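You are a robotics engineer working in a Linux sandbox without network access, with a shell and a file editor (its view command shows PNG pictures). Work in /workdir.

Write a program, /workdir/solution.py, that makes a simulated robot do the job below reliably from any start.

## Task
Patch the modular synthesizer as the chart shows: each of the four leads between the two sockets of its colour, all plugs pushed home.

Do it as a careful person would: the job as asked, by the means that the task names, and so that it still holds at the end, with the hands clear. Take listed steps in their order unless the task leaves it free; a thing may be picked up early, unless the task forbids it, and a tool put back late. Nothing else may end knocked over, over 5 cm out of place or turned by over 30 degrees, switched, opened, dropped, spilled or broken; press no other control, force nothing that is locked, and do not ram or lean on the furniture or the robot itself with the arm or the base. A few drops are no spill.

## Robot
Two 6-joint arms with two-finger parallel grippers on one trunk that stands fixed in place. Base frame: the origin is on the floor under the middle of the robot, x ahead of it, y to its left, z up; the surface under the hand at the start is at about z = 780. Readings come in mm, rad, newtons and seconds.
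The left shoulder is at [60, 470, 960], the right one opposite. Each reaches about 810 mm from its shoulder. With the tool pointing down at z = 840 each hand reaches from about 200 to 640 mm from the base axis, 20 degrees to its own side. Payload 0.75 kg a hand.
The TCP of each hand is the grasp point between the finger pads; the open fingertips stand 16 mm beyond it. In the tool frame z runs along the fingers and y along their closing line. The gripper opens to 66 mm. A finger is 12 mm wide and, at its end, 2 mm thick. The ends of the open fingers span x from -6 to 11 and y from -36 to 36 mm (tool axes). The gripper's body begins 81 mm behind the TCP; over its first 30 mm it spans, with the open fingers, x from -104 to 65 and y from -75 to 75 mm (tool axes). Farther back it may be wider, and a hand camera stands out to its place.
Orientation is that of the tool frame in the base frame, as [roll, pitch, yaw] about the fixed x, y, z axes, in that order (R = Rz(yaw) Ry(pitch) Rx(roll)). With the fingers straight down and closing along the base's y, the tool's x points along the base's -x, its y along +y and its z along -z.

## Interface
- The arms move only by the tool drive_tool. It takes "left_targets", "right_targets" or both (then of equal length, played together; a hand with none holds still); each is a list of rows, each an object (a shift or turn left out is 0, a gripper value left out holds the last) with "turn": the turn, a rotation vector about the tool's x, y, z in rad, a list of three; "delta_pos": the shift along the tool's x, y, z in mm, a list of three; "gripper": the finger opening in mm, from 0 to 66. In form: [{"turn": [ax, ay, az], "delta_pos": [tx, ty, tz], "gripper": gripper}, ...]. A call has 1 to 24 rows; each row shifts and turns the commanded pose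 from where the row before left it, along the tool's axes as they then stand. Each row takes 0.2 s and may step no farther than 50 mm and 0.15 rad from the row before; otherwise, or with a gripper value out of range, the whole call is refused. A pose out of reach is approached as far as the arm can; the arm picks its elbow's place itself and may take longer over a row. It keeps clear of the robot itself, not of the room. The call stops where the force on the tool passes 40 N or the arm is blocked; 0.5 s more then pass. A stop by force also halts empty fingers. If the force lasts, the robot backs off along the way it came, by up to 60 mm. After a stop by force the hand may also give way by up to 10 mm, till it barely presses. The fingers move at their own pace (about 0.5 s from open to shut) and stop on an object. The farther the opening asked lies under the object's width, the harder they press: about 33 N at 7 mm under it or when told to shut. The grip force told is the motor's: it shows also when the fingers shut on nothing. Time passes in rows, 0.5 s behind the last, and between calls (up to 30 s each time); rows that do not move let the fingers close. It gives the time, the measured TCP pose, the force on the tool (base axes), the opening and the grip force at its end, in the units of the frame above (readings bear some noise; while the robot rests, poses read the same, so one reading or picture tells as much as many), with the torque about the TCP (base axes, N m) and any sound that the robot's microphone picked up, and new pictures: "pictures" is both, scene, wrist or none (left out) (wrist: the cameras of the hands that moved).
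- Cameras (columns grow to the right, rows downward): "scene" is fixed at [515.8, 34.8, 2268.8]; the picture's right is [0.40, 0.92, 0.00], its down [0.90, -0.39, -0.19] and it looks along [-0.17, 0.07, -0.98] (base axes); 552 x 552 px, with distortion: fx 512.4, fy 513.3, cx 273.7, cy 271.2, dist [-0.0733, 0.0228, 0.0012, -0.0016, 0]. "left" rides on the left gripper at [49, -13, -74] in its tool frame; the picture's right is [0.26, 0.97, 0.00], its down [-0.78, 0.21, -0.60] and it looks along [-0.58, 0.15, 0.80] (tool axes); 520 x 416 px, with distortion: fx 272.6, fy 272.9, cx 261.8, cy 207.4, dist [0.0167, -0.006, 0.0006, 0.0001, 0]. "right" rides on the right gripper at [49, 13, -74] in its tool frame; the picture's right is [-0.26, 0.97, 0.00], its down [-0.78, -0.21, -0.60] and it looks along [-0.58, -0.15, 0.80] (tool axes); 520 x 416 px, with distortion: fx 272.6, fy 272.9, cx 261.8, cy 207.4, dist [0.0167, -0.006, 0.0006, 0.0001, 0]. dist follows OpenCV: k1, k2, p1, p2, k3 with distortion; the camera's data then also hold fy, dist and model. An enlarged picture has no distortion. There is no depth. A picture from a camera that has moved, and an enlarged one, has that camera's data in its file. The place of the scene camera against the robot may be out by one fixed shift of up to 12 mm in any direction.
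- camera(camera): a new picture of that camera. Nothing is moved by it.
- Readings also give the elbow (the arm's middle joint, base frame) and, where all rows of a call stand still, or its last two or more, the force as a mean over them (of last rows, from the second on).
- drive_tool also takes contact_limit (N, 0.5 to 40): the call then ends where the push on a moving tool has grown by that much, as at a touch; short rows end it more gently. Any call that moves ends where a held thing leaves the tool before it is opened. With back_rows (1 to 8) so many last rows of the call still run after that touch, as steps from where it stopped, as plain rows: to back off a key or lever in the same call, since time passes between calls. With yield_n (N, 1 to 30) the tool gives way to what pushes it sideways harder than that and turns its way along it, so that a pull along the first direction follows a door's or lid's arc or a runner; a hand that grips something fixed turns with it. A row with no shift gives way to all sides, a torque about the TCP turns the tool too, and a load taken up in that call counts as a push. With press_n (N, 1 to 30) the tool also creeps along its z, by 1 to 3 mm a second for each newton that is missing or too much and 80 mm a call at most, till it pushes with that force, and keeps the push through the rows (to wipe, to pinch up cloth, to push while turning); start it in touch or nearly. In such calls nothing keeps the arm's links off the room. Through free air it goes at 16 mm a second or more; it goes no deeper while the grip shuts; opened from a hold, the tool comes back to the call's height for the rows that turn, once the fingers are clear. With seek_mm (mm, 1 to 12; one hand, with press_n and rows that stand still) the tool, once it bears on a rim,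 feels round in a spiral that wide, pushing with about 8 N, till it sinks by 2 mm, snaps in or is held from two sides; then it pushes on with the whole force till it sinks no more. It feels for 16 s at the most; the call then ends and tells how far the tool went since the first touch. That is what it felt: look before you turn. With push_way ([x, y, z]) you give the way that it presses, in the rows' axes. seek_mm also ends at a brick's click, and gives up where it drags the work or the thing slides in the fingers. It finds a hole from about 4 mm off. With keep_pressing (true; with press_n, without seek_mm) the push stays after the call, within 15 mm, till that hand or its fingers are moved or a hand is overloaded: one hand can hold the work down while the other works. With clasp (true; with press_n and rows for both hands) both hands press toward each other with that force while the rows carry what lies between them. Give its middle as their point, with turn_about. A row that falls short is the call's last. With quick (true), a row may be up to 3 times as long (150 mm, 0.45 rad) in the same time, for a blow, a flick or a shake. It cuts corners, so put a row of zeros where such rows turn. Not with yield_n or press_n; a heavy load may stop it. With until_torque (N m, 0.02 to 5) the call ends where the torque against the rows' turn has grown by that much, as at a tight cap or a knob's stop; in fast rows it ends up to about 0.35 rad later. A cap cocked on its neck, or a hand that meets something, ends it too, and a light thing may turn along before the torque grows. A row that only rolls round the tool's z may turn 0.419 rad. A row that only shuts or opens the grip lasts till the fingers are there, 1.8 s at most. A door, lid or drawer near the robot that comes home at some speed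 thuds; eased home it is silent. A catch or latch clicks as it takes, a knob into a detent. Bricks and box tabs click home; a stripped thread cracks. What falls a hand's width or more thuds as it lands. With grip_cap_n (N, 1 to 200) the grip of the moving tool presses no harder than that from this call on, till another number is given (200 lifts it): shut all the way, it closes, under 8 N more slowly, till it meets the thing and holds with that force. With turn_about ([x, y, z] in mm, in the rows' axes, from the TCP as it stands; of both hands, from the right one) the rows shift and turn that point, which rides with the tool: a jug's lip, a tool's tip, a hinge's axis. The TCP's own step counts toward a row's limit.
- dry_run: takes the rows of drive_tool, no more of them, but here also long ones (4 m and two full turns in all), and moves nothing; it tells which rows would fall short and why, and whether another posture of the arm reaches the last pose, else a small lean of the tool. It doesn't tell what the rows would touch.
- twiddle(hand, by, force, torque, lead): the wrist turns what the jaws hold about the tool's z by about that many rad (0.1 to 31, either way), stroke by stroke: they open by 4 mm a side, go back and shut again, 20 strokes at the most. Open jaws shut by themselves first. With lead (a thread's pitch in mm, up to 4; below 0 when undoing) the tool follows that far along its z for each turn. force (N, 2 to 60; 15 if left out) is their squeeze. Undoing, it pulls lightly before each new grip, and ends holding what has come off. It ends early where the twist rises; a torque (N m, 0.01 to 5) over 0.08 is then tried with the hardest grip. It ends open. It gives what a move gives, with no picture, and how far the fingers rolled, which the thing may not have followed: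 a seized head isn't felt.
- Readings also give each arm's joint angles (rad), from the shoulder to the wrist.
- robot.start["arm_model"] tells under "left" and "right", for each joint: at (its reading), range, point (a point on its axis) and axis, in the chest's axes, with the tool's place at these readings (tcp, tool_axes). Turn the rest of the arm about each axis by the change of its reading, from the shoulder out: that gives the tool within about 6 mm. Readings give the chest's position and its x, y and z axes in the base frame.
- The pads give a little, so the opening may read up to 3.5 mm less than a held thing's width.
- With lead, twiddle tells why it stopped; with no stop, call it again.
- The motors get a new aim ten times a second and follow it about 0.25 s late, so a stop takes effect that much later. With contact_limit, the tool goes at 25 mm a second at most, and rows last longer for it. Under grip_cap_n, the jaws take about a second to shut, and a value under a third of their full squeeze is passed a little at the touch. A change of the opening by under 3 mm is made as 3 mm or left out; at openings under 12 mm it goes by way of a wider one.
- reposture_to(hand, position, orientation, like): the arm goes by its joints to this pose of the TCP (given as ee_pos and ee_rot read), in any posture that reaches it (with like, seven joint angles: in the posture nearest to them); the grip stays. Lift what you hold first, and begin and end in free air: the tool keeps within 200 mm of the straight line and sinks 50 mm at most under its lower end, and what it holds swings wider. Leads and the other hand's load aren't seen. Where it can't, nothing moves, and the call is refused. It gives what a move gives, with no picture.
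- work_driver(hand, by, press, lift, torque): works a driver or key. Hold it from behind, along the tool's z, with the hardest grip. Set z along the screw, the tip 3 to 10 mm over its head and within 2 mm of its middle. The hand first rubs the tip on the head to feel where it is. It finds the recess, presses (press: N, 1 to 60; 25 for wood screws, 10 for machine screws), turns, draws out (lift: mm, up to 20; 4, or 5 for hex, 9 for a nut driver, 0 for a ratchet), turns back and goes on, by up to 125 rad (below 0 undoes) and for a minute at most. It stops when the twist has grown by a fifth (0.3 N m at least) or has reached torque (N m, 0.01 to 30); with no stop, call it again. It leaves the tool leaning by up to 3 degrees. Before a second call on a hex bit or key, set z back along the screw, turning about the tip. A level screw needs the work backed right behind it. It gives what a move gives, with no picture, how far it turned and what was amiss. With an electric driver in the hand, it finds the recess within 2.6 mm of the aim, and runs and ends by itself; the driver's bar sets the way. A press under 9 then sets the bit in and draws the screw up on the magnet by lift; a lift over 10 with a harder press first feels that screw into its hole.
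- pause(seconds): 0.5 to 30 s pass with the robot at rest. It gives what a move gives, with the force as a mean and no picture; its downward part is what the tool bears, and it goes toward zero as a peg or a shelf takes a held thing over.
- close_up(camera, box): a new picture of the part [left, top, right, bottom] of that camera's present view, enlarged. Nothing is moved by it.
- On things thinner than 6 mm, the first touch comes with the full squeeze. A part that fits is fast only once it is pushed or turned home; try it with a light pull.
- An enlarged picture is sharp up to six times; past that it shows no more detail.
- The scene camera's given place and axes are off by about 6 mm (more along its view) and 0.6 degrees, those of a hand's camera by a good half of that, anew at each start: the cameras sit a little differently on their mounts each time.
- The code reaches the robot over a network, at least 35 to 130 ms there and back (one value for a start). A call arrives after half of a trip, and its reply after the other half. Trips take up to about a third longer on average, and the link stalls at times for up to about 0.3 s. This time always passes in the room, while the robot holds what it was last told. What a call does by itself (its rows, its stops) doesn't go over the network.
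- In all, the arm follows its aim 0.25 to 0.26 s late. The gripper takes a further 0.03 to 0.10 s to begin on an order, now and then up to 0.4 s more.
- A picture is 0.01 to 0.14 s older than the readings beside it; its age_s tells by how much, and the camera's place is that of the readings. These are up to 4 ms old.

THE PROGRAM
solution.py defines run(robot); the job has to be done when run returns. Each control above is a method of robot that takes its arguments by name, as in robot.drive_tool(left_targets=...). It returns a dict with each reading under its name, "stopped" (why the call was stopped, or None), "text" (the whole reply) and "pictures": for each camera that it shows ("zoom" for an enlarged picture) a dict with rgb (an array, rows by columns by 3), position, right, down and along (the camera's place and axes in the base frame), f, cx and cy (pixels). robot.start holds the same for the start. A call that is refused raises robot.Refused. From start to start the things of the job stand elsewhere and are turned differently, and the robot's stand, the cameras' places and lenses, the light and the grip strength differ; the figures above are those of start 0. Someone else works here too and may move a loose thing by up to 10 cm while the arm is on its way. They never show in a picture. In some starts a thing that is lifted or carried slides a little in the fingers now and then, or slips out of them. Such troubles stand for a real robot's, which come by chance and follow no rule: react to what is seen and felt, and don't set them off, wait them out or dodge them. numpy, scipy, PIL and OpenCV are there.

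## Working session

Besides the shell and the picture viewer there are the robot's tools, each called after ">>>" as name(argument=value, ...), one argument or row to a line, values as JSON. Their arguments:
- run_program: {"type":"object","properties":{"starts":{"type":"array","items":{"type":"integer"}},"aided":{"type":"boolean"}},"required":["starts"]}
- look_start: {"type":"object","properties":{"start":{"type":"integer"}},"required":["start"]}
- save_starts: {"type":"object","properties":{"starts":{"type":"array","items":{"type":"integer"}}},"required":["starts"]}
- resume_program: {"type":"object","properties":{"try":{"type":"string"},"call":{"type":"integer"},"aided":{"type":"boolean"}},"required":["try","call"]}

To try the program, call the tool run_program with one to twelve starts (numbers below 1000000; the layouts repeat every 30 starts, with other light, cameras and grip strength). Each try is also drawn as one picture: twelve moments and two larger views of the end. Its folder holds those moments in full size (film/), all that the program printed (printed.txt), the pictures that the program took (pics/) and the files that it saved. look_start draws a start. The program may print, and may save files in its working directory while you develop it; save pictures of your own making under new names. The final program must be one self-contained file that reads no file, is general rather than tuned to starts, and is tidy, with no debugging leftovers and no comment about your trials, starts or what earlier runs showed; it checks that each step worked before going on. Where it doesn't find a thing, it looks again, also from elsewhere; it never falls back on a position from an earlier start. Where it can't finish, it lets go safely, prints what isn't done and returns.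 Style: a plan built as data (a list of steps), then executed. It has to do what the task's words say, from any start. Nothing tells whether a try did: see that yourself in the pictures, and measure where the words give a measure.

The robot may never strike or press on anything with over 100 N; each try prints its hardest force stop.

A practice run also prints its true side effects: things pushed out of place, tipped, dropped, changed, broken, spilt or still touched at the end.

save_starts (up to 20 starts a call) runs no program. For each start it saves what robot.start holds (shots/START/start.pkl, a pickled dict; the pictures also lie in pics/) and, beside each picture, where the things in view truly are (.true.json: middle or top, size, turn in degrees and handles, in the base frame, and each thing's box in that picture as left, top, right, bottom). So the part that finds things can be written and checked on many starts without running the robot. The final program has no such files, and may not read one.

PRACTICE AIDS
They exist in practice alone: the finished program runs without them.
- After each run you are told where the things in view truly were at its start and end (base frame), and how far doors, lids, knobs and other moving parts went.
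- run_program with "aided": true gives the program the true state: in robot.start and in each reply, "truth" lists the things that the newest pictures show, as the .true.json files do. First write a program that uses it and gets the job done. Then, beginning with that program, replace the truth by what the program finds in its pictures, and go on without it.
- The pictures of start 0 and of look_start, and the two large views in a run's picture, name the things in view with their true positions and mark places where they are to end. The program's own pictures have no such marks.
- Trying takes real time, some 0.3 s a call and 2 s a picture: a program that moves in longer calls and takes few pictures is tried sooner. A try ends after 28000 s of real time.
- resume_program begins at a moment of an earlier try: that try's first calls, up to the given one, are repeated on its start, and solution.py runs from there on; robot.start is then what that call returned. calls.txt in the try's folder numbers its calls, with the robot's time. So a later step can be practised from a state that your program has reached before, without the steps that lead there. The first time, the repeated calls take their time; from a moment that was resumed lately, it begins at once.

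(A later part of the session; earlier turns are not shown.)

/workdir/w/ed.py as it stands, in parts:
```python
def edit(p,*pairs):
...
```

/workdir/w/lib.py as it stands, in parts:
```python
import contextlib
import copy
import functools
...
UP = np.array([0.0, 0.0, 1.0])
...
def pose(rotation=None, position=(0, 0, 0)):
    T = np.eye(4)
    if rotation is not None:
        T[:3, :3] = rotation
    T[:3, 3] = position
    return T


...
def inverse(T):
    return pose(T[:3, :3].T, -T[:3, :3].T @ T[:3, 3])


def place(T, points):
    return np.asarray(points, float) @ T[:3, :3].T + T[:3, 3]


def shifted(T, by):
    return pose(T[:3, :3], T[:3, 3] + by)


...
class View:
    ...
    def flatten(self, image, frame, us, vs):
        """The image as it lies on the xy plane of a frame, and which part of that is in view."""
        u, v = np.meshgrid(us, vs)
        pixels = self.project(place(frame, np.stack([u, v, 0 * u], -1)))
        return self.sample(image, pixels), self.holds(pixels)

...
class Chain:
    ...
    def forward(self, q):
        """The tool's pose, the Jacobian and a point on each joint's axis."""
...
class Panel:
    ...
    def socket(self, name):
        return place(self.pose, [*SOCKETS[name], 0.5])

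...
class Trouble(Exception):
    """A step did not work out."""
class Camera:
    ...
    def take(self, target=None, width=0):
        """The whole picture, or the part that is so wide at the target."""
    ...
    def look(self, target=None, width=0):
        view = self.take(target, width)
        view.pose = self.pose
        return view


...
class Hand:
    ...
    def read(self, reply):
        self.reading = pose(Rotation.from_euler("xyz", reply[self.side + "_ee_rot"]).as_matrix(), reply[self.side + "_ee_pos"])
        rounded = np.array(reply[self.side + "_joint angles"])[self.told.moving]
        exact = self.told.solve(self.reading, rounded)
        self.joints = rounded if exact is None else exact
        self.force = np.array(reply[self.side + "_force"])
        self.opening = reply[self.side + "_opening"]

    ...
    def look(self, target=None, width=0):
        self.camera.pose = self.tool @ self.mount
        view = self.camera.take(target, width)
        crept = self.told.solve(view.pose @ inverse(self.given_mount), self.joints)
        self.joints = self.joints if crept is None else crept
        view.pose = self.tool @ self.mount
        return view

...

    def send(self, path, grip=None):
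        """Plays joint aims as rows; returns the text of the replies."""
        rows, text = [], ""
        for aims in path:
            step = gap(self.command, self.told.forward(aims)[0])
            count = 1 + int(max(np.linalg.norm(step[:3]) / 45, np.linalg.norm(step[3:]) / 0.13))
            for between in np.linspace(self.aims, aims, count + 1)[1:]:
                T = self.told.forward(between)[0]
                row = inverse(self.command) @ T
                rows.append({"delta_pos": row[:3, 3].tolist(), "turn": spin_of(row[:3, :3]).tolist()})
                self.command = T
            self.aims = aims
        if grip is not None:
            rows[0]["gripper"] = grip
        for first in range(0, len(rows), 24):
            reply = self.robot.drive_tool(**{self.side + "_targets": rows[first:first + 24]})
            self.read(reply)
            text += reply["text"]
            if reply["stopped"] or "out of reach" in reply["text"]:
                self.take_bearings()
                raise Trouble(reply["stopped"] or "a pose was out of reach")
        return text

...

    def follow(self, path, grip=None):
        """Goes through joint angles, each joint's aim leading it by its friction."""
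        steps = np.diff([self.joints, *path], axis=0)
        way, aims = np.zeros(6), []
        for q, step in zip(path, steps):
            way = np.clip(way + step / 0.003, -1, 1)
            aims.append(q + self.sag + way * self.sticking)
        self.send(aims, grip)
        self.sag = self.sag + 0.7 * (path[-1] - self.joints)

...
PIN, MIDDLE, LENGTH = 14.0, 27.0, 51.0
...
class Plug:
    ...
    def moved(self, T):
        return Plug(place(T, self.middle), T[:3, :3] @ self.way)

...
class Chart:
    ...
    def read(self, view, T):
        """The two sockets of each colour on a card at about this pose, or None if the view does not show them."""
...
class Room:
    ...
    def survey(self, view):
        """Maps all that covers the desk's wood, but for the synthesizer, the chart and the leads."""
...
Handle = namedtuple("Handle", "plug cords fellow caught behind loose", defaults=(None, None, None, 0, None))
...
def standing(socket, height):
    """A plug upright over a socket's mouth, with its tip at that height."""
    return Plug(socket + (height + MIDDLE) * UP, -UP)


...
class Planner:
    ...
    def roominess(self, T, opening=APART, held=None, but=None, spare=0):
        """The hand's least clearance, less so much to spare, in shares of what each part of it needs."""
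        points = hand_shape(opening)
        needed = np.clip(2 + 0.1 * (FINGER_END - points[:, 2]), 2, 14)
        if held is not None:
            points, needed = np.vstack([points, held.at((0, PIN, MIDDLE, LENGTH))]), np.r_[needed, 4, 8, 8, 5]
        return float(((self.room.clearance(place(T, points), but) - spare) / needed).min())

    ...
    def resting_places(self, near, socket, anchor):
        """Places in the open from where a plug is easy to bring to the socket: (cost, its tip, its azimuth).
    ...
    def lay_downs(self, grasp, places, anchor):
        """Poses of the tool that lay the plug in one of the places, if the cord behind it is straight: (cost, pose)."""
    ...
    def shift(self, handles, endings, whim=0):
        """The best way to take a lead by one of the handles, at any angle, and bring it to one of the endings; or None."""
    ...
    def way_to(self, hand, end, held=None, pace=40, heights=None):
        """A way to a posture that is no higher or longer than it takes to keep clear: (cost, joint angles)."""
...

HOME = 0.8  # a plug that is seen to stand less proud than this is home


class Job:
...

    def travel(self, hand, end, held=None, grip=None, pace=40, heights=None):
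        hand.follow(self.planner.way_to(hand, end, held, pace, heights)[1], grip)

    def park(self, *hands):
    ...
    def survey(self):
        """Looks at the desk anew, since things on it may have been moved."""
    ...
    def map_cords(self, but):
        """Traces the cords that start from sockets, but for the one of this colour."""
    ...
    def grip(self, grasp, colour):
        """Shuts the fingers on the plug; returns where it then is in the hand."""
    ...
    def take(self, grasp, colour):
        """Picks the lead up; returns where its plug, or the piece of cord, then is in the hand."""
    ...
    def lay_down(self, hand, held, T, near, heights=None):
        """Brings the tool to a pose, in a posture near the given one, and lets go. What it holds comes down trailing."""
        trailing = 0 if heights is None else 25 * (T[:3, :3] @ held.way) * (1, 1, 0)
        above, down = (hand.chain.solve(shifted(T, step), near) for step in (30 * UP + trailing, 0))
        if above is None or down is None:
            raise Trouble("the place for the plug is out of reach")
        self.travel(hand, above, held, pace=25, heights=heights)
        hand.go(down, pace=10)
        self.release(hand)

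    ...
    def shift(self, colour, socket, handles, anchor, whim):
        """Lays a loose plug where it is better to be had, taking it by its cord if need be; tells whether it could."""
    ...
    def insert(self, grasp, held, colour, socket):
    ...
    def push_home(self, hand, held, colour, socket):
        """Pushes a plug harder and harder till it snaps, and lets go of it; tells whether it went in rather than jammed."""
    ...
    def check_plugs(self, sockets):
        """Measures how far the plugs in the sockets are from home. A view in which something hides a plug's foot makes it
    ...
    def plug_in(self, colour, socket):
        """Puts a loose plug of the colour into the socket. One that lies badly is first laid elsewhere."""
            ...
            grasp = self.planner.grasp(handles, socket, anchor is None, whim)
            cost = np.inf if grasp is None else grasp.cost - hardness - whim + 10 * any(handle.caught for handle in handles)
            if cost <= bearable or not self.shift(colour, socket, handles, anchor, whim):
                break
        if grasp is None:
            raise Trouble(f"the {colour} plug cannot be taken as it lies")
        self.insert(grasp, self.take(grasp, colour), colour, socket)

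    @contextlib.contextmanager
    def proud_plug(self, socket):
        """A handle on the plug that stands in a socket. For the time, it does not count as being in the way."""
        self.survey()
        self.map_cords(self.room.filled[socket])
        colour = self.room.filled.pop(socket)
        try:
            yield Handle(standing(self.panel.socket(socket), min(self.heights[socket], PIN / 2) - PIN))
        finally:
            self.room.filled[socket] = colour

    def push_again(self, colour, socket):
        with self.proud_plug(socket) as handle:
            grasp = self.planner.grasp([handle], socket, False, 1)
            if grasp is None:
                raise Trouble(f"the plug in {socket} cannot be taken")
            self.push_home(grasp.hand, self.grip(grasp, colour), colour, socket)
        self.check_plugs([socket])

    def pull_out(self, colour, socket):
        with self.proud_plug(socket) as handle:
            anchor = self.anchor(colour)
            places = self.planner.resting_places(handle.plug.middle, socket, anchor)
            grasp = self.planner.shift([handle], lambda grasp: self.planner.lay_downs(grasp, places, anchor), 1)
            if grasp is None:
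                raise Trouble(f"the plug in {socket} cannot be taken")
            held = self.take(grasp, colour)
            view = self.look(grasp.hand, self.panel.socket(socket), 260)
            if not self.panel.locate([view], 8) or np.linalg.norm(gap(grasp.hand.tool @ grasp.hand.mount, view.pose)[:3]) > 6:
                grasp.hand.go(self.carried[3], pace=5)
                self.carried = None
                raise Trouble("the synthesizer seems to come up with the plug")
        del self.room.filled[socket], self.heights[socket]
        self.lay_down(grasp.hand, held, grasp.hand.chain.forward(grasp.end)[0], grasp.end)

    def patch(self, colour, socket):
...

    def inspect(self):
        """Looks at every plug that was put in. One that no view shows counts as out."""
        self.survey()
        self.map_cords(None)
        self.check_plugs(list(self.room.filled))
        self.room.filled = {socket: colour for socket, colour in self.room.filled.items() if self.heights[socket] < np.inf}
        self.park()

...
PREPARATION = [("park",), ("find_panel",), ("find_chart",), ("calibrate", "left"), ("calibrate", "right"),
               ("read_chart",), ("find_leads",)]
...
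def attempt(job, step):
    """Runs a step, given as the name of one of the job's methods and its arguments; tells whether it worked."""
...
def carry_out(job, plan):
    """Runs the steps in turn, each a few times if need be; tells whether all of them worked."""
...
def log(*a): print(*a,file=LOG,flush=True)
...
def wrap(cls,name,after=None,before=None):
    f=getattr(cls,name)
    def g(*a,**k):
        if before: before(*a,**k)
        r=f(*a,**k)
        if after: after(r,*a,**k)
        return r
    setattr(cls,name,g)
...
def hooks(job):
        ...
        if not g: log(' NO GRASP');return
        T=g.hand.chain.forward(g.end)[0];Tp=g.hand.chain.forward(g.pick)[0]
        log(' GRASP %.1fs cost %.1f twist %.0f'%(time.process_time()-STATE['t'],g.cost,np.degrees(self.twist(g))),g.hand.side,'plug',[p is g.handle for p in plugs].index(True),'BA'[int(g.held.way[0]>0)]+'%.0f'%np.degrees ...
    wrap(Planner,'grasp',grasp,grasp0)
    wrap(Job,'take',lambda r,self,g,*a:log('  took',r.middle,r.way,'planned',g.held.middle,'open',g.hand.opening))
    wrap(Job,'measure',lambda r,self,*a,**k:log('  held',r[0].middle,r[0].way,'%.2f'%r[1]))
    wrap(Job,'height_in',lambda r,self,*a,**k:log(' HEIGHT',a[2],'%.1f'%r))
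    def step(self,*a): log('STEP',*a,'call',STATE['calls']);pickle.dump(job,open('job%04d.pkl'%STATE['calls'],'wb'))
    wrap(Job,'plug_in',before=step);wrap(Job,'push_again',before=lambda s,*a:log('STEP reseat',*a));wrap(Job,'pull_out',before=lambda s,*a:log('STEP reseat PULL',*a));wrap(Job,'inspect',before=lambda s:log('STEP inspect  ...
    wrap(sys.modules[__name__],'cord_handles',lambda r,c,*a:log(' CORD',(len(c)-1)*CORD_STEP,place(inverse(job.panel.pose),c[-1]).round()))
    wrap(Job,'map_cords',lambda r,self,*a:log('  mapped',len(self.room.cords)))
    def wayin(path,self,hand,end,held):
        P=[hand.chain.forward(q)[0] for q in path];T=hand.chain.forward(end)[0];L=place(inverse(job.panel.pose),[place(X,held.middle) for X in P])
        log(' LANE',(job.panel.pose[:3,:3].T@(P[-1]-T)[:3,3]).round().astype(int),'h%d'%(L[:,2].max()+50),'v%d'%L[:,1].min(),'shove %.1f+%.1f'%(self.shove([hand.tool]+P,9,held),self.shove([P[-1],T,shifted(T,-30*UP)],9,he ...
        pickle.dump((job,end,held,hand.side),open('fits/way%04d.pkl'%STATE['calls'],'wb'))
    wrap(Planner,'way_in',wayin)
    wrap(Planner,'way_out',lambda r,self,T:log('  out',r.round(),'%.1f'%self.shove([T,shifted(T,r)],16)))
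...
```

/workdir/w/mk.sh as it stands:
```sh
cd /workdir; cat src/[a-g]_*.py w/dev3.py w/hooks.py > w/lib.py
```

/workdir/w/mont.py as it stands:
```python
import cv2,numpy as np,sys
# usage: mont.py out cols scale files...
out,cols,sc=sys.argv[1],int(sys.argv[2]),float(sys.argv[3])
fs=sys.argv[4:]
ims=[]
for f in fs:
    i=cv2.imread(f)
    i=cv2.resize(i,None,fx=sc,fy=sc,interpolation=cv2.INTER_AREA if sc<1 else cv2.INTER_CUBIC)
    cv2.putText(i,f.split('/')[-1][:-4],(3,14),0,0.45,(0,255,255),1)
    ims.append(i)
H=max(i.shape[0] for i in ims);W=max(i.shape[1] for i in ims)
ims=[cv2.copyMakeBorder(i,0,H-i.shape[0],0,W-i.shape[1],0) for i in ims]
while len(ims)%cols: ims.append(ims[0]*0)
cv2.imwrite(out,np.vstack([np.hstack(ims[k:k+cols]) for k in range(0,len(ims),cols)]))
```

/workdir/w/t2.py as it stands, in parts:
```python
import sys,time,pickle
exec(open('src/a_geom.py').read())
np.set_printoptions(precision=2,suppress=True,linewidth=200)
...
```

View /workdir/runs/051_start20/film.png

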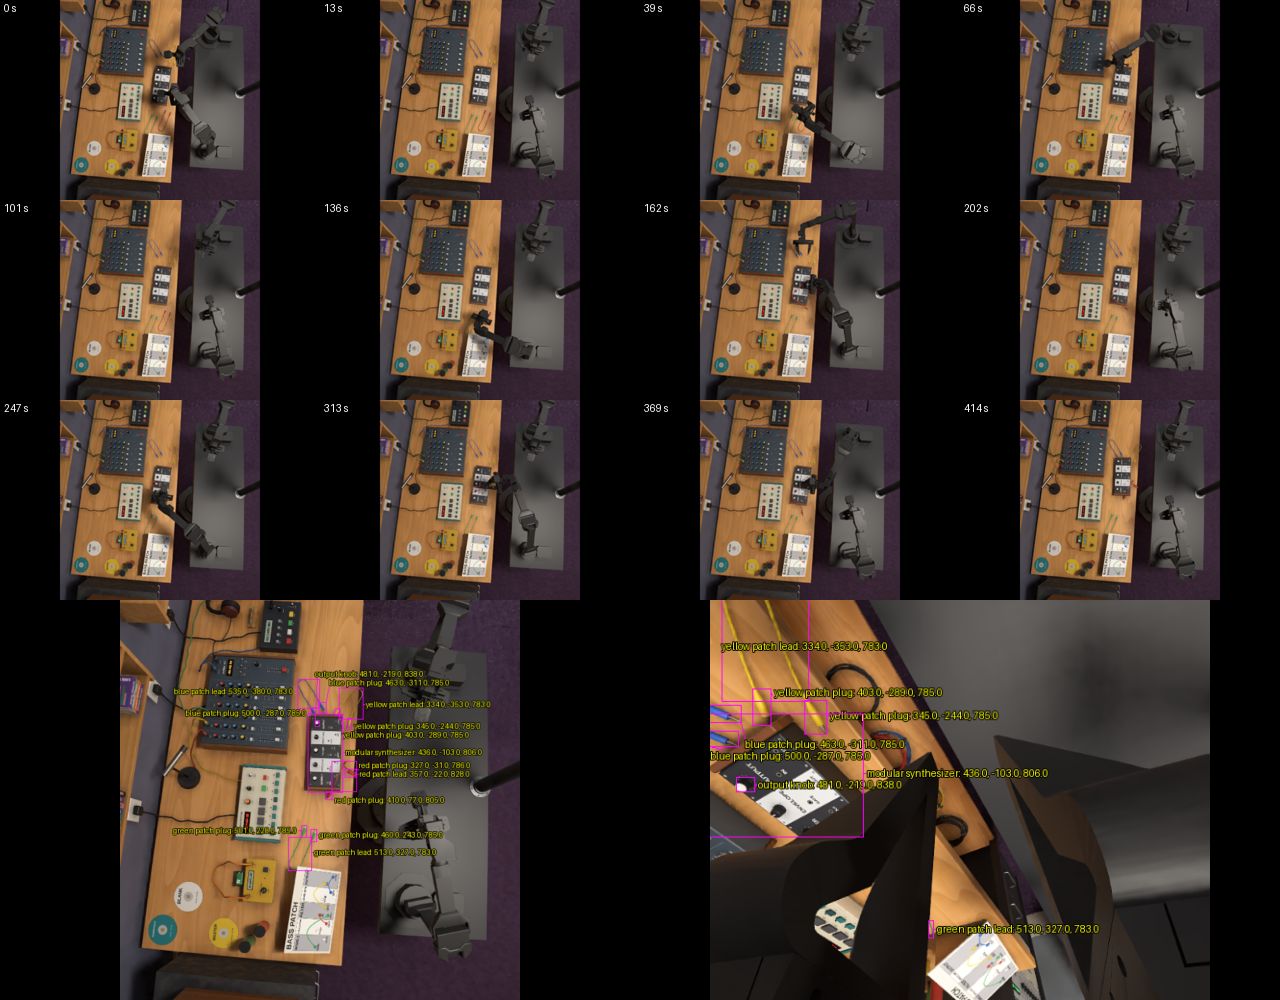

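```bash
cd /workdir; grep -n "^CORD\|^LENGTH\|PIN" src/d_plug.py | head; cat > solution.py <<'E'
import sys;sys.path.insert(0,'/workdir/w')
import lib
from lib import *
def test(robot):
    job=Job(robot)
    all(carry_out(job,[s]) for s in PREPARATION)
    plan=job.plan()[:2]
    carry_out(job,plan)
    N=[0]
    def travel(hand,end,held=None,grip=None,pace=40,heights=None):
        cost,path=job.planner.way_to(hand,end,held,pace,heights)
        if held is None: return hand.follow(path,grip)
        pickle.dump((job,hand.side,end,held),open('way%d.pkl'%N[0],'wb'))
        print('cost',cost,len(path))
        for k in range(0,len(path),4):
            hand.follow(path[k:k+4]);N[0]+=1
            p=held.moved(hand.tool)
            print(N[0],'plug',place(inverse(job.panel.pose),p.middle).round(),'F',hand.force,'room %.1f'%job.planner.roominess(hand.tool,9,held))
            v=job.scene.look(job.panel.pose[:3,3],680)
            im,_=v.flatten(v.rgb,shifted(job.panel.pose,-25*UP),np.arange(-330,330,1.),np.arange(170,-190,-1.));cv2.imwrite('t%02d.png'%N[0],im[...,::-1])
            cv2.imwrite('h%02d.png'%N[0],hand.look().rgb[...,::-1])
    job.travel=travel
    Job.__getstate__=lambda s:{k:v for k,v in s.__dict__.items() if k not in('refused','travel')}
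    for _,c,s in plan[::-1][:1]:
        attempt(job,('pull_out',c,s)) or attempt(job,('recover',))
        job.survey()
lib._run=test
E
```

```text
7:PIN, MIDDLE, LENGTH = 14.0, 27.0, 51.0
8:RADIUS, PIN_RADIUS = 5.5, 1.75
9:CORD, CORD_STEP = 300.0, 5.0  # the length of a cord from tail to tail, and the steps in which it is traced
65:    along, rim = np.arange(PIN + 2, LENGTH - 1, spacing), np.arange(0.45, 1.3, spacing / 12)
67:    places = np.tile(np.r_[along, np.full(len(rim), PIN), np.full(len(rear), 38)], 2)[:, None]
149:        places = np.arange(2, PIN - 1)
150:        points, sight = self.at(places) + view.offset, unit(self.at(PIN) - view.pose[:3, 3])
152:        seen = ((PIN - places) * np.linalg.norm(side) > 1 + RADIUS * (self.way @ sight)) & ~hidden(view, points)
154:        steps = np.arange(-reach - PIN_RADIUS - 0.4, reach + PIN_RADIUS + 0.45, 0.1)
159:        width = round(20 * PIN_RADIUS)
```

>>> run_program(
  starts=[25,24],
)

```text
start 25: the program ran to its end; ended at 396 s after 301 calls; force stops 1, the hardest at 43 N; side effects: none; picture: runs/052_start25/film.png
truly, at the start (base frame, mm): red patch lead middle [288.0, 366.0, 783.0]; red patch plug middle [326.0, 275.0, 785.0], turned -137.0 degrees; red patch plug middle [362.0, 301.0, 785.0], turned -137.0 degrees; green patch lead middle [443.0, 410.0, 783.0]; green patch plug middle [424.0, 312.0, 785.0], turned -161.0 degrees; green patch plug middle [468.0, 314.0, 785.0], turned -167.0 degrees; yellow patch lead middle [322.0, -281.0, 783.0]; yellow patch plug middle [307.0, -183.0, 785.0], turned -175.0 degrees; yellow patch plug middle [351.0, -186.0, 785.0], turned -173.0 degrees; blue patch lead middle [464.0, -291.0, 783.0]; blue patch plug middle [442.0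, -194.0, 785.0], turned -140.0 degrees; blue patch plug middle [486.0, -194.0, 785.0], turned -131.0 degrees; output knob middle [471.0, -52.0, 838.0], turned to -0.0 degrees (shut -135.0, open 135.0); envelope knob middle [472.0, 7.0, 838.0], turned to -0.0 degrees (shut -135.0, open 135.0); filter knob middle [474.0, 66.0, 838.0], turned to -0.0 degrees (shut -135.0, open 135.0); wobble knob middle [477.0, 184.0, 838.0], turned to -0.0 degrees (shut -135.0, open 135.0)
truly, at the end (base frame, mm): red patch lead middle [288.0, 366.0, 783.0]; red patch plug middle [326.0, 275.0, 785.0], turned -137.0 degrees; red patch plug middle [362.0, 301.0, 785.0], turned -137.0 degrees; green patch lead middle [443.0, 410.0, 783.0]; green patch plug middle [424.0, 312.0, 785.0], turned -161.0 degrees; green patch plug middle [468.0, 314.0, 785.0], turned -167.0 degrees; yellow patch lead middle [384.0, -33.0, 845.0]; yellow patch plug middle [444.0, -40.0, 836.0], turned -172.0 degrees; yellow patch plug middle [416.0, -101.0, 844.0], turned 22.0 degrees; blue patch lead middle [459.0, -351.0, 783.0]; blue patch plug middle [468.0, -259.0, 785.0], turned 159.0 degrees; blue patch plug middle [493.0, -255.0, 785.0], turned 172.0 degrees
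truly, parts that move: output knob turns from -135 (shut) to 135 (open) degrees: -0 at the start, -0 to -0 on the way, -0 at the end; envelope knob turns from -135 (shut) to 135 (open) degrees: -0 at the start, -0 to -0 on the way, -0 at the end; filter knob turns from -135 (shut) to 135 (open) degrees: -0 at the start, -0 to -0 on the way, -0 at the end; wobble knob turns from -135 (shut) to 135 (open) degrees: -0 at the start, -0 to -0 on the way, -0 at the end; oscillator knob turns from -135 (shut) to 135 (open) degrees: -0 at the start, -0 to -0 on the way, 0 at the end; step four button slides from 0 (shut) to 3 (open) mm: -0 at the start, -0 to -0 on the way, -0 at the end; step three button slides from 0 (shut) to 3 (open) mm: -0 at the start, -0 to -0 on the way, -0 at the end; step five button slides from 0 (shut) to 3 (open) mm: -0 at the start, -0 to -0 on the way, -0 at the end
cost 0.2 65
1 plug [120.  -9.  48.] F [-0.4  0.5 -3.1] room 4.5
2 plug [135.  -7.  46.] F [-0.5  0.  -2.7] room 4.5
3 plug [149.  -7.  46.] F [-0.2  0.8 -1.3] room 3.9
4 plug [163.  -6.  45.] F [-0.6 -0.3 -2. ] room 4.4
5 plug [176.  -6.  46.] F [ 2.   3.4 -2. ] room 5.3
6 plug [182. -13.  39.] F [ 4.2 10.1 -3.9] room 5.0
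7 plug [187. -22.  32.] F [ 3.2 18.2 -8.5] room 5.0
8 plug [204. -15.  36.] F [ 2.  17.9 -9.7] room 6.8
9 plug [222.  -5.  38.] F [  1.1  15.2 -10.3] room 7.8
10 plug [230.  -5.  39.] F [  0.9  15.8 -10.5] room 8.3
11 plug [235.  -4.  38.] F [ -1.1  16.2 -12.6] room 8.9
12 plug [244.  -3.  39.] F [ -1.6  13.6 -13.4] room 9.0
13 plug [246.  -3.  38.] F [ -2.7  14.1 -14.4] room 8.9
14 plug [249.  -3.  36.] F [ -3.7  15.4 -15. ] room 8.8
15 plug [249.  -3.  36.] F [ -3.2  16.3 -15.3] room 8.9
16 plug [251.   8.  17.] F [-7.7  8.9 -4.5] room 7.8
17 plug [254.   9.   8.] F [-6.6  6.5  3.8] room 6.7
pull_out yellow output in: stopped in row 7 (right hand): the force on the tool passed its limit at 43 N (the readings are from after the stop); the commanded pose is now the measured one
cost 0.2 64
18 plug [257.   4.  31.] F [-10.8   6.6  -9.4] room 8.4
19 plug [254.  18.  43.] F [-8.2  0.4 -5.5] room 9.0
20 plug [237.  23.  50.] F [-2.6 -3.7  0.1] room 8.3
21 plug [212.   8.  45.] F [-2.5 -3.6 -0.1] room 8.0
22 plug [197.   6.  46.] F [-0.4 -3.1  1.5] room 6.9
23 plug [178.   1.  47.] F [ 0.5 -2.4  3.1] room 5.5
24 plug [169.  -2.  42.] F [ 2.4 -0.4  4.9] room 4.1
25 plug [157.  -4.  42.] F [ 2.4 -0.6  3.7] room 3.5
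26 plug [138. -15.  41.] F [0.5 1.  0.7] room 4.0
27 plug [129. -11.  45.] F [0.4 0.6 1.5] room 4.3
28 plug [124. -11.  44.] F [1.1 0.1 1.6] room 3.9
29 plug [117. -10.  45.] F [-0.4 -0.6  1. ] room 4.0
30 plug [111. -12.  45.] F [0.5 1.9 0.7] room 4.0
31 plug [106. -12.  48.] F [0.5 0.6 1.5] room 4.4
32 plug [104. -12.  45.] F [1.5 1.6 0.2] room 4.0
33 plug [104. -11.  45.] F [ 0.1 -1.6 -1. ] room 4.0

start 24: the program ran to its end; ended at 407 s after 287 calls; force stops 1, the hardest at 53 N; side effects: none; picture: runs/052_start24/film.png
truly, at the start (base frame, mm): red patch lead middle [291.0, 335.0, 783.0]; red patch plug middle [312.0, 238.0, 785.0], turned -141.0 degrees; red patch plug middle [352.0, 257.0, 785.0], turned -139.0 degrees; green patch lead middle [494.0, 353.0, 783.0]; green patch plug middle [441.0, 270.0, 785.0], turned 177.0 degrees; green patch plug middle [483.0, 255.0, 785.0], turned 172.0 degrees; yellow patch lead middle [301.0, -332.0, 783.0]; yellow patch plug middle [331.0, -237.0, 785.0], turned -30.0 degrees; yellow patch plug middle [369.0, -260.0, 785.0], turned 141.0 degrees; blue patch lead middle [514.0, -301.0, 783.0]; blue patch plug middle [475.0, -210.0, 785.0], turned -160.0 degrees; blue patch plug middle [518.0, -202.0, 785.0], turned -151.0 degrees; output knob middle [447.0, -100.0, 838.0], turned to -0.0 degrees (shut -135.0, open 135.0); envelope knob middle [452.0, -42.0, 838.0], turned to -0.0 degrees (shut -135.0, open 135.0); wobble knob middle [467.0, 135.0, 838.0], turned to -0.0 degrees (shut -135.0, open 135.0); oscillator knob middle [462.0, 76.0, 838.0], turned to -0.0 degrees (shut -135.0, open 135.0)
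truly, at the end (base frame, mm): red patch lead middle [426.0, 79.0, 881.0]; red patch plug middle [397.0, 81.0, 850.0], turned 138.0 degrees; red patch plug middle [413.0, 136.0, 843.0], turned -167.0 degrees; green patch lead middle [505.0, 392.0, 783.0]; green patch plug middle [451.0, 305.0, 785.0], turned 168.0 degrees; green patch plug middle [492.0, 297.0, 785.0], turned 156.0 degrees; yellow patch lead middle [301.0, -332.0, 783.0]; yellow patch plug middle [331.0, -237.0, 785.0], turned -30.0 degrees; yellow patch plug middle [369.0, -260.0, 785.0], turned 141.0 degrees; blue patch lead middle [514.0, -301.0, 783.0]; blue patch plug middle [475.0, -210.0, 785.0], turned -160.0 degrees; blue patch plug middle [518.0, -202.0, 785.0], turned -151.0 degrees; modular synthesizer middle [422.0, 120.0, 806.0], turned -101.0 degrees; filter knob middle [462.0, 112.0, 838.0], turned to 0.0 degrees (shut -135.0, open 135.0); oscillator knob middle [473.0, 170.0, 838.0], turned to 0.0 degrees (shut -135.0, open 135.0)
truly, parts that move: output knob turns from -135 (shut) to 135 (open) degrees: -0 at the start, -0 to -0 on the way, 0 at the end; envelope knob turns from -135 (shut) to 135 (open) degrees: -0 at the start, -0 to -0 on the way, 0 at the end; wobble knob turns from -135 (shut) to 135 (open) degrees: -0 at the start, -0 to -0 on the way, 0 at the end; oscillator knob turns from -135 (shut) to 135 (open) degrees: -0 at the start, -0 to -0 on the way, 0 at the end; filter knob turns from -135 (shut) to 135 (open) degrees: -0 at the start, -0 to -0 on the way, 0 at the end; step one button slides from 0 (shut) to 3 (open) mm: -0 at the start, -0 to -0 on the way, -0 at the end; step two button slides from 0 (shut) to 3 (open) mm: -0 at the start, -0 to -0 on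 the way, -0 at the end; step three button slides from 0 (shut) to 3 (open) mm: -0 at the start, -0 to -0 on the way, -0 at the end
cost 0.2 63
1 plug [-66. -40.  49.] F [ 0.4  0.1 -2.4] room 4.4
2 plug [-88. -39.  49.] F [ 1.  -0.7 -1.9] room 4.8
3 plug [-111.  -40.   46.] F [ 1.4 -4.3 -1.6] room 4.7
4 plug [-130.  -40.   46.] F [ 1.4 -3.9 -0.6] room 5.0
5 plug [-148.  -40.   45.] F [ 2.6 -3.8 -1.5] room 5.1
6 plug [-167.  -40.   44.] F [ 2.6 -2.6 -0.6] room 5.1
7 plug [-184.  -40.   43.] F [ 2.7 -3.6 -1.2] room 6.0
8 plug [-192.  -45.   42.] F [ 2.6 -7.  -2.8] room 6.4
9 plug [-191.  -51.   38.] F [  1.3 -16.   -4.1] room 6.0
10 plug [-215.  -45.   39.] F [  1.9 -17.1  -5.2] room 8.3
11 plug [-230.  -43.   41.] F [  0.4 -16.3  -5.6] room 9.6
12 plug [-243.  -40.   39.] F [  1.6 -15.6  -5.8] room 9.5
13 plug [-252.  -39.   41.] F [  1.2 -14.8  -5.4] room 9.8
14 plug [-250.  -40.   41.] F [ -0.8 -12.9  -4.1] room 9.8
15 plug [-253.  -39.   24.] F [ -1.4 -10.8  -1.7] room 8.8
16 plug [-255.  -36.    8.] F [-7.5 -7.3 19.9] room 6.7
pull_out red oscillator out: stopped in row 4 (left hand): the force on the tool passed its limit at 53 N (the readings are from after the stop); the commanded pose is now the measured one
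cost 0.4 67
17 plug [-254.  -40.   60.] F [ -1.1 -12.   -8.2] room 11.0
18 plug [-255.  -29.   71.] F [-2.6 -1.6 -1.1] room 11.4
19 plug [-222.  -31.   71.] F [-2.9  2.6 -1.4] room 10.5
20 plug [-193.  -37.   70.] F [-2.6  3.4  0.2] room 8.7
21 plug [-171.  -38.   71.] F [-2.2  3.2  0.2] room 7.9
22 plug [-150.  -39.   70.] F [-2.2  3.7 -0.2] room 7.2
23 plug [-130.  -39.   71.] F [-0.5  2.5  0.1] room 6.8
24 plug [-115.  -39.   70.] F [-1.2  3.7 -0.3] room 7.0
25 plug [-99. -40.  69.] F [-0.2  1.7  1.1] room 6.7
26 plug [-86. -40.  69.] F [-0.3  2.4  0.4] room 6.6
27 plug [-73. -39.  71.] F [ 0.6 -0.2  0.5] room 6.2
28 plug [-63. -39.  69.] F [ 0.7 -0.9  1.6] room 5.0
29 plug [-56. -40.  69.] F [-0.2  1.3  1. ] room 4.4
30 plug [-49. -40.  71.] F [0.1 0.9 1.1] room 4.1
31 plug [-46. -40.  70.] F [0.3 1.2 1.3] room 3.9
32 plug [-45. -40.  70.] F [-0.6  1.  -0.6] room 3.9
33 plug [-45. -39.  47.] F [0.2 0.3 0.8] room 2.7
```

```bash
cd /workdir; python w/mont.py /tmp/m.png 4 0.62 runs/052_start25/t0[3568].png runs/052_start25/h0[3568].png runs/052_start24/t0[3689].png runs/052_start24/h0[3689].png
```

```text
(no output)
```

View /tmp/m.png

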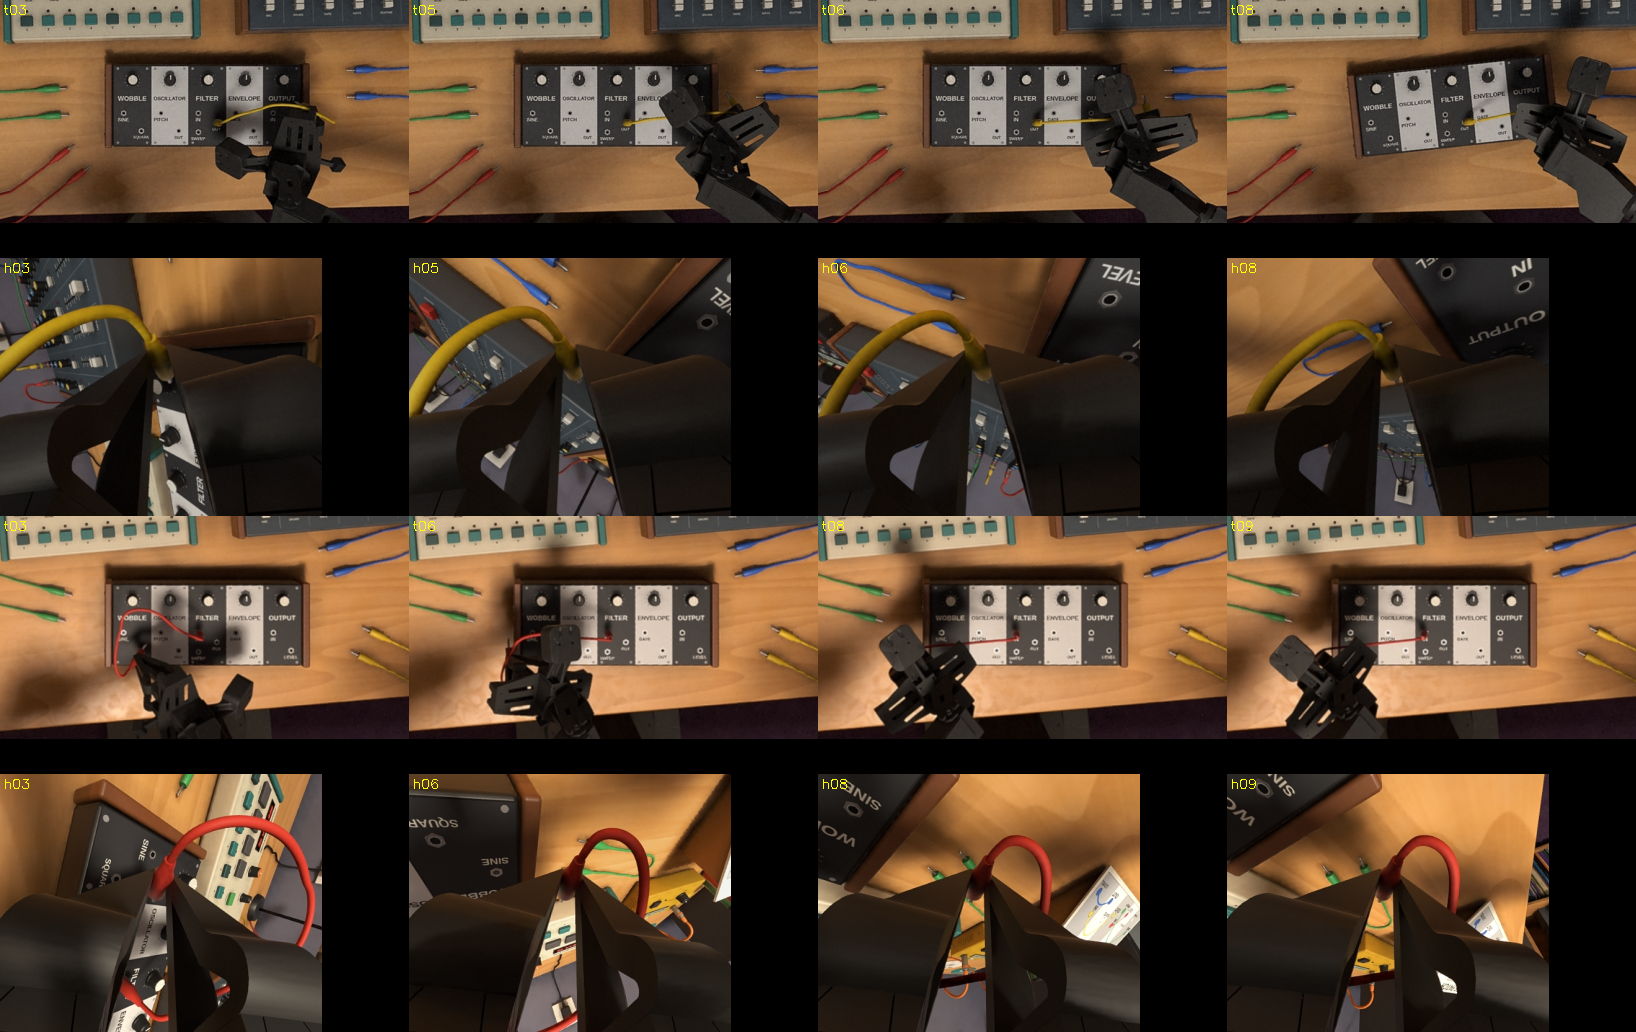

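```bash
cd /workdir; python - <<'E'
import glob,re,os,numpy as np
runs=sorted(glob.glob('runs/0[34][0-9]_start*/log.txt'))
print(len(runs))
for f in runs:
    t=open(f).read().split('\n')
    seen=False;ev=[];last=''
    for l in t:
        if l.startswith('STEP'): seen=True
        if l.startswith(('STEP',' SHIFT',' GRASP')): last=l[:40]
        if 'PULL' in l: ev.append('PULL')
        elif 'STEP reseat' in l: ev.append('again')
        if seen and 'locate panel' in l: ev.append('RESEARCH after '+last)
    for a,b in zip(t,t[1:]):
        m=re.match(r'  locate \d+ \[(.*?)\] \[(.*?)\]',a)
        if m and 'locate chart' in b:
            d=np.array(m.group(1).split(),float)
            if np.abs(d).max()>3: ev.append('moved %s'%d[:2])
    if ev: print(f.split('/')[1],ev[:6])
F=[]
for f in sorted(glob.glob('runs/04[5-9]_start*/log.txt')):
    v=[np.array(m.group(1).split(),float) for m in re.finditer(r'edge F[01] .* F \[(.*?)\]',open(f).read())]
    if v: v=np.array(v);n=np.linalg.norm(v[:,:2],axis=1);F.append((f.split('/')[1],np.percentile(n,90).round(1),n.max().round(1)))
print(F)
E
```

```text
65
031_start17 ['again']
032_start3 ['moved [2.84 3.71]']
033_start1 ['moved [ -2.94 -10.36]']
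033_start10 ['moved [ -0.52 -23.65]']
033_start11 ['moved [3.03 2.61]']
033_start3 ['moved [2.77 3.78]']
033_start4 ['moved [-1.76 -5.33]']
033_start6 ['moved [ 3.21 -3.  ]']
033_start7 ['again', 'moved [18.68 -8.75]']
033_start8 ['again', 'again', 'moved [-2.95 -1.  ]']
038_start12 ['RESEARCH after STEP yellow output in call 582', 'again', 'moved [4.57 1.22]']
038_start13 ['moved [-3.01  0.17]']
038_start15 ['moved [-6.12  1.23]']
038_start16 ['moved [-7.5  -7.77]']
038_start17 ['moved [-1.36 -8.21]']
038_start18 ['again', 'again', 'moved [ 7.78 -9.28]']
038_start19 ['moved [ 3.21 -3.97]']
038_start8 ['moved [-2.95 -1.  ]']
039_start12 ['moved [4.52 1.21]']
039_start13 ['again', 'moved [-3.02  0.17]']
039_start17 ['moved [-1.36 -8.21]']
039_start18 ['moved [ 7.77 -9.28]']
039_start19 ['moved [ 3.21 -3.97]']
039_start35 ['moved [9.18 0.56]']
039_start39 ['moved [-4.17 -0.04]']
039_start44 ['moved [-5.04  7.1 ]']
045_start122 ['moved [10.47  7.91]']
045_start134 ['moved [-3.52  2.11]']
045_start159 ['moved [-13.03  -3.  ]']
045_start34 ['moved [ -2.31 -20.06]']
045_start38 ['moved [2.46 8.34]']
045_start44 ['moved [-4.97  7.17]']
045_start47 ['moved [-16.65 -10.87]']
045_start64 ['again', 'moved [ 3.24 10.92]']
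045_start67 ['moved [ 5.36 -7.69]']
045_start99 ['moved [-14.73  -0.15]']
047_start109 ['moved [ -8.73 -20.1 ]']
047_start122 ['moved [10.47  7.91]']
047_start137 ['moved [-2.53 -6.57]']
047_start155 ['moved [ 7.64 13.97]']
047_start159 ['moved [-13.44  -3.15]']
047_start34 ['moved [ -2.3  -20.05]']
047_start37 ['moved [  7.51 -15.57]']
047_start38 ['moved [2.46 8.34]']
047_start78 ['moved [-15.71 -13.62]']
049_start20 ['moved [-13.75  -1.75]']
049_start21 ['moved [-2.7  -4.37]']
049_start22 ['moved [  5.2  -14.58]']
049_start23 ['moved [-3.62 10.08]']
049_start24 ['moved [ -2.77 -11.46]']
049_start25 ['moved [ 0.77 -1.01]']
049_start26 ['moved [ -3.8  -25.43]']
049_start27 ['moved [-0.33 -6.89]']
049_start28 ['moved [-11.76  -1.46]']
049_start29 ['moved [ -0.98 -11.8 ]']
049_start68 ['moved [-17.28  -0.31]']
049_start77 ['moved [-4.18  3.72]']
[('045_start134', np.float64(5.2), np.float64(6.5)), ('045_start159', np.float64(2.7), np.float64(6.4)), ('045_start38', np.float64(5.7), np.float64(6.8)), ('045_start44', np.float64(4.2), np.float64(5.3)), ('045_start47', np.float64(5.6), np.float64(8.1)), ('045_start64', np.float64(3.0), np.float64(6.1)), ('045_start67', np.float64(3.2), np.float64(6.6)), ('045_start99', np.float64(2.4), np.float64(6.5)), ('047_start109', np.float64(4.5), np.float64(6.8)), ('047_start122', np.float64(3.8), np.float64(6.7)), ('047_start137', np.float64(4.8), np.float64(7.6)), ('047_start155', np.float64(5.5), np.float64(5.9)), ('047_start159', np.float64(4.3), np.float64(6.5)), ('047_start34', np.float64(3.5), np.float64(6.3)), ('047_start37', np.float64(3.1), np.float64(5.9)), ('047_start38', np.float64(5.7), np.float64(18.0)), ('047_start69', np.float64(3.1), np.float64(5.8)), ('047_start78', np.float64(3.8), np.float64(5.3)), ('049_start20', np.float64(5.1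), np.float64(6.7)), ('049_start21', np.float64(3.8), np.float64(4.6)), ('049_start22', np.float64(4.5), np.float64(5.8)), ('049_start23', np.float64(5.4), np.float64(7.8)), ('049_start24', np.float64(4.0), np.float64(6.1)), ('049_start25', np.float64(4.1), np.float64(5.0)), ('049_start26', np.float64(4.6), np.float64(5.3)), ('049_start27', np.float64(4.4), np.float64(5.8)), ('049_start28', np.float64(4.2), np.float64(5.7)), ('049_start29', np.float64(3.3), np.float64(6.4)), ('049_start68', np.float64(5.3), np.float64(6.8)), ('049_start77', np.float64(4.2), np.float64(5.7))]
```

```bash
cd /workdir; python - <<'E'
import sys;sys.path.insert(0,'w')
from ed import edit
edit('src/g_job.py',
(('    @contextlib.contextmanager\n','    def inspect(self):'),'''    def push_again(self, colour, socket):
        """Takes hold of a plug that stands proud, and pushes it once more."""
        self.survey()
        self.map_cords(colour)
        handle = Handle(standing(self.panel.socket(socket), min(self.heights[socket], PIN / 2) - PIN))
        del self.room.filled[socket]  # for the time, it does not count as being in the way
        try:
            grasp = self.planner.grasp([handle], socket, False, 1)
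            if grasp is None:
                raise Trouble(f"the plug in {socket} cannot be taken")
            self.push_home(grasp.hand, self.grip(grasp, colour), colour, socket)
        finally:
            self.room.filled[socket] = colour

    def patch(self, colour, socket):
        """Puts a plug in and sees it home."""
        self.plug_in(colour, socket)
        if socket not in self.heights:
            self.check_plugs([socket])
        if HOME <= self.heights[socket] < np.inf:
            self.push_again(colour, socket)
            self.check_plugs([socket])

'''),
('''    def travel(self, hand, end, held=None, grip=None, pace=40, heights=None):
        hand.follow(self.planner.way_to(hand, end, held, pace, heights)[1], grip)
''','''    def travel(self, hand, end, grip=None):
        hand.follow(self.planner.way_to(hand, end)[1], grip)
'''),
('''        self.travel(hand, above, held, pace=25, heights=heights)
''','''        hand.follow(self.planner.way_to(hand, above, held, 25, heights)[1], contact_limit=TUG)
'''),
('''HOME = 0.8  # a plug that is seen to stand less proud than this is home
''','''HOME = 0.8  # a plug that is seen to stand less proud than this is home
TUG = 12  # a cord that pulls harder than this (N) would tow the synthesizer
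'''))
edit('src/c_hand.py',
('def send(self, path, grip=None):','def send(self, path, grip=None, **limits):'),
('rows[first:first + 24]})','rows[first:first + 24]}, **limits)'),
('def follow(self, path, grip=None):','def follow(self, path, grip=None, **limits):'),
('self.send(aims, grip)','self.send(aims, grip, **limits)'))
edit('src/a_geom.py',('import contextlib\n',''))
s=open('w/hooks.py').read()
s=s.replace("wrap(Job,'pull_out',before=lambda s,*a:log('STEP reseat PULL',*a));","")
open('w/hooks.py','w').write(s)
E
grep -n "self.travel(" src/g_job.py; head -30 src/a_geom.py; sh w/mk.sh
cat > solution.py <<'E'
import sys;sys.path.insert(0,'/workdir/w')
import lib
from lib import *
def pull_out(self,colour,socket):
    self.survey();self.map_cords(colour);del self.room.filled[socket]
    handle=Handle(standing(self.panel.socket(socket), min(self.heights[socket], PIN / 2) - PIN))
    anchor = self.anchor(colour)
    places = self.planner.resting_places(handle.plug.middle, socket, anchor)
    grasp = self.planner.shift([handle], lambda grasp: self.planner.lay_downs(grasp, places, anchor), 1)
    held = self.take(grasp, colour)
    del self.heights[socket]
    self.lay_down(grasp.hand, held, grasp.hand.chain.forward(grasp.end)[0], grasp.end)
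Job.pull_out=pull_out
def test(robot):
    job=Job(robot)
    all(carry_out(job,[s]) for s in PREPARATION)
    plan=job.plan()[:2]
    carry_out(job,plan)
    for _,c,s in plan[::-1][:1]:
        attempt(job,('pull_out',c,s)) or attempt(job,('recover',))
        print(job.panel.pose[:3,3]);job.survey();print(job.panel.pose[:3,3])
lib._run=test
E
```

```text
37:                    self.travel(hand, hand.parked)
128:            self.travel(hand, tried[-1])
143:                    self.travel(hand, post.joints, grip=50)
264:        self.travel(hand, over(35), grip=APART)
388:            self.travel(watcher, post.joints, grip=60)
396:            self.travel(watcher, best.joints)
import copy
import functools
import itertools
import math
import operator
from collections import Counter, namedtuple

import cv2
import numpy as np
from scipy.optimize import least_squares
from scipy.spatial import cKDTree
from scipy.spatial.transform import Rotation

# All lengths are in mm. Poses are 4 x 4 matrices.
UP = np.array([0.0, 0.0, 1.0])
# Options are tuples that begin with their cost, or their score.
cost_of = score_of = operator.itemgetter(0)


# ---------------------------------------------------------------- geometry

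def unit(v):
    v = np.asarray(v, float)
    return v / np.linalg.norm(v, axis=-1, keepdims=True)


def pose(rotation=None, position=(0, 0, 0)):
    T = np.eye(4)
    if rotation is not None:
        T[:3, :3] = rotation
```

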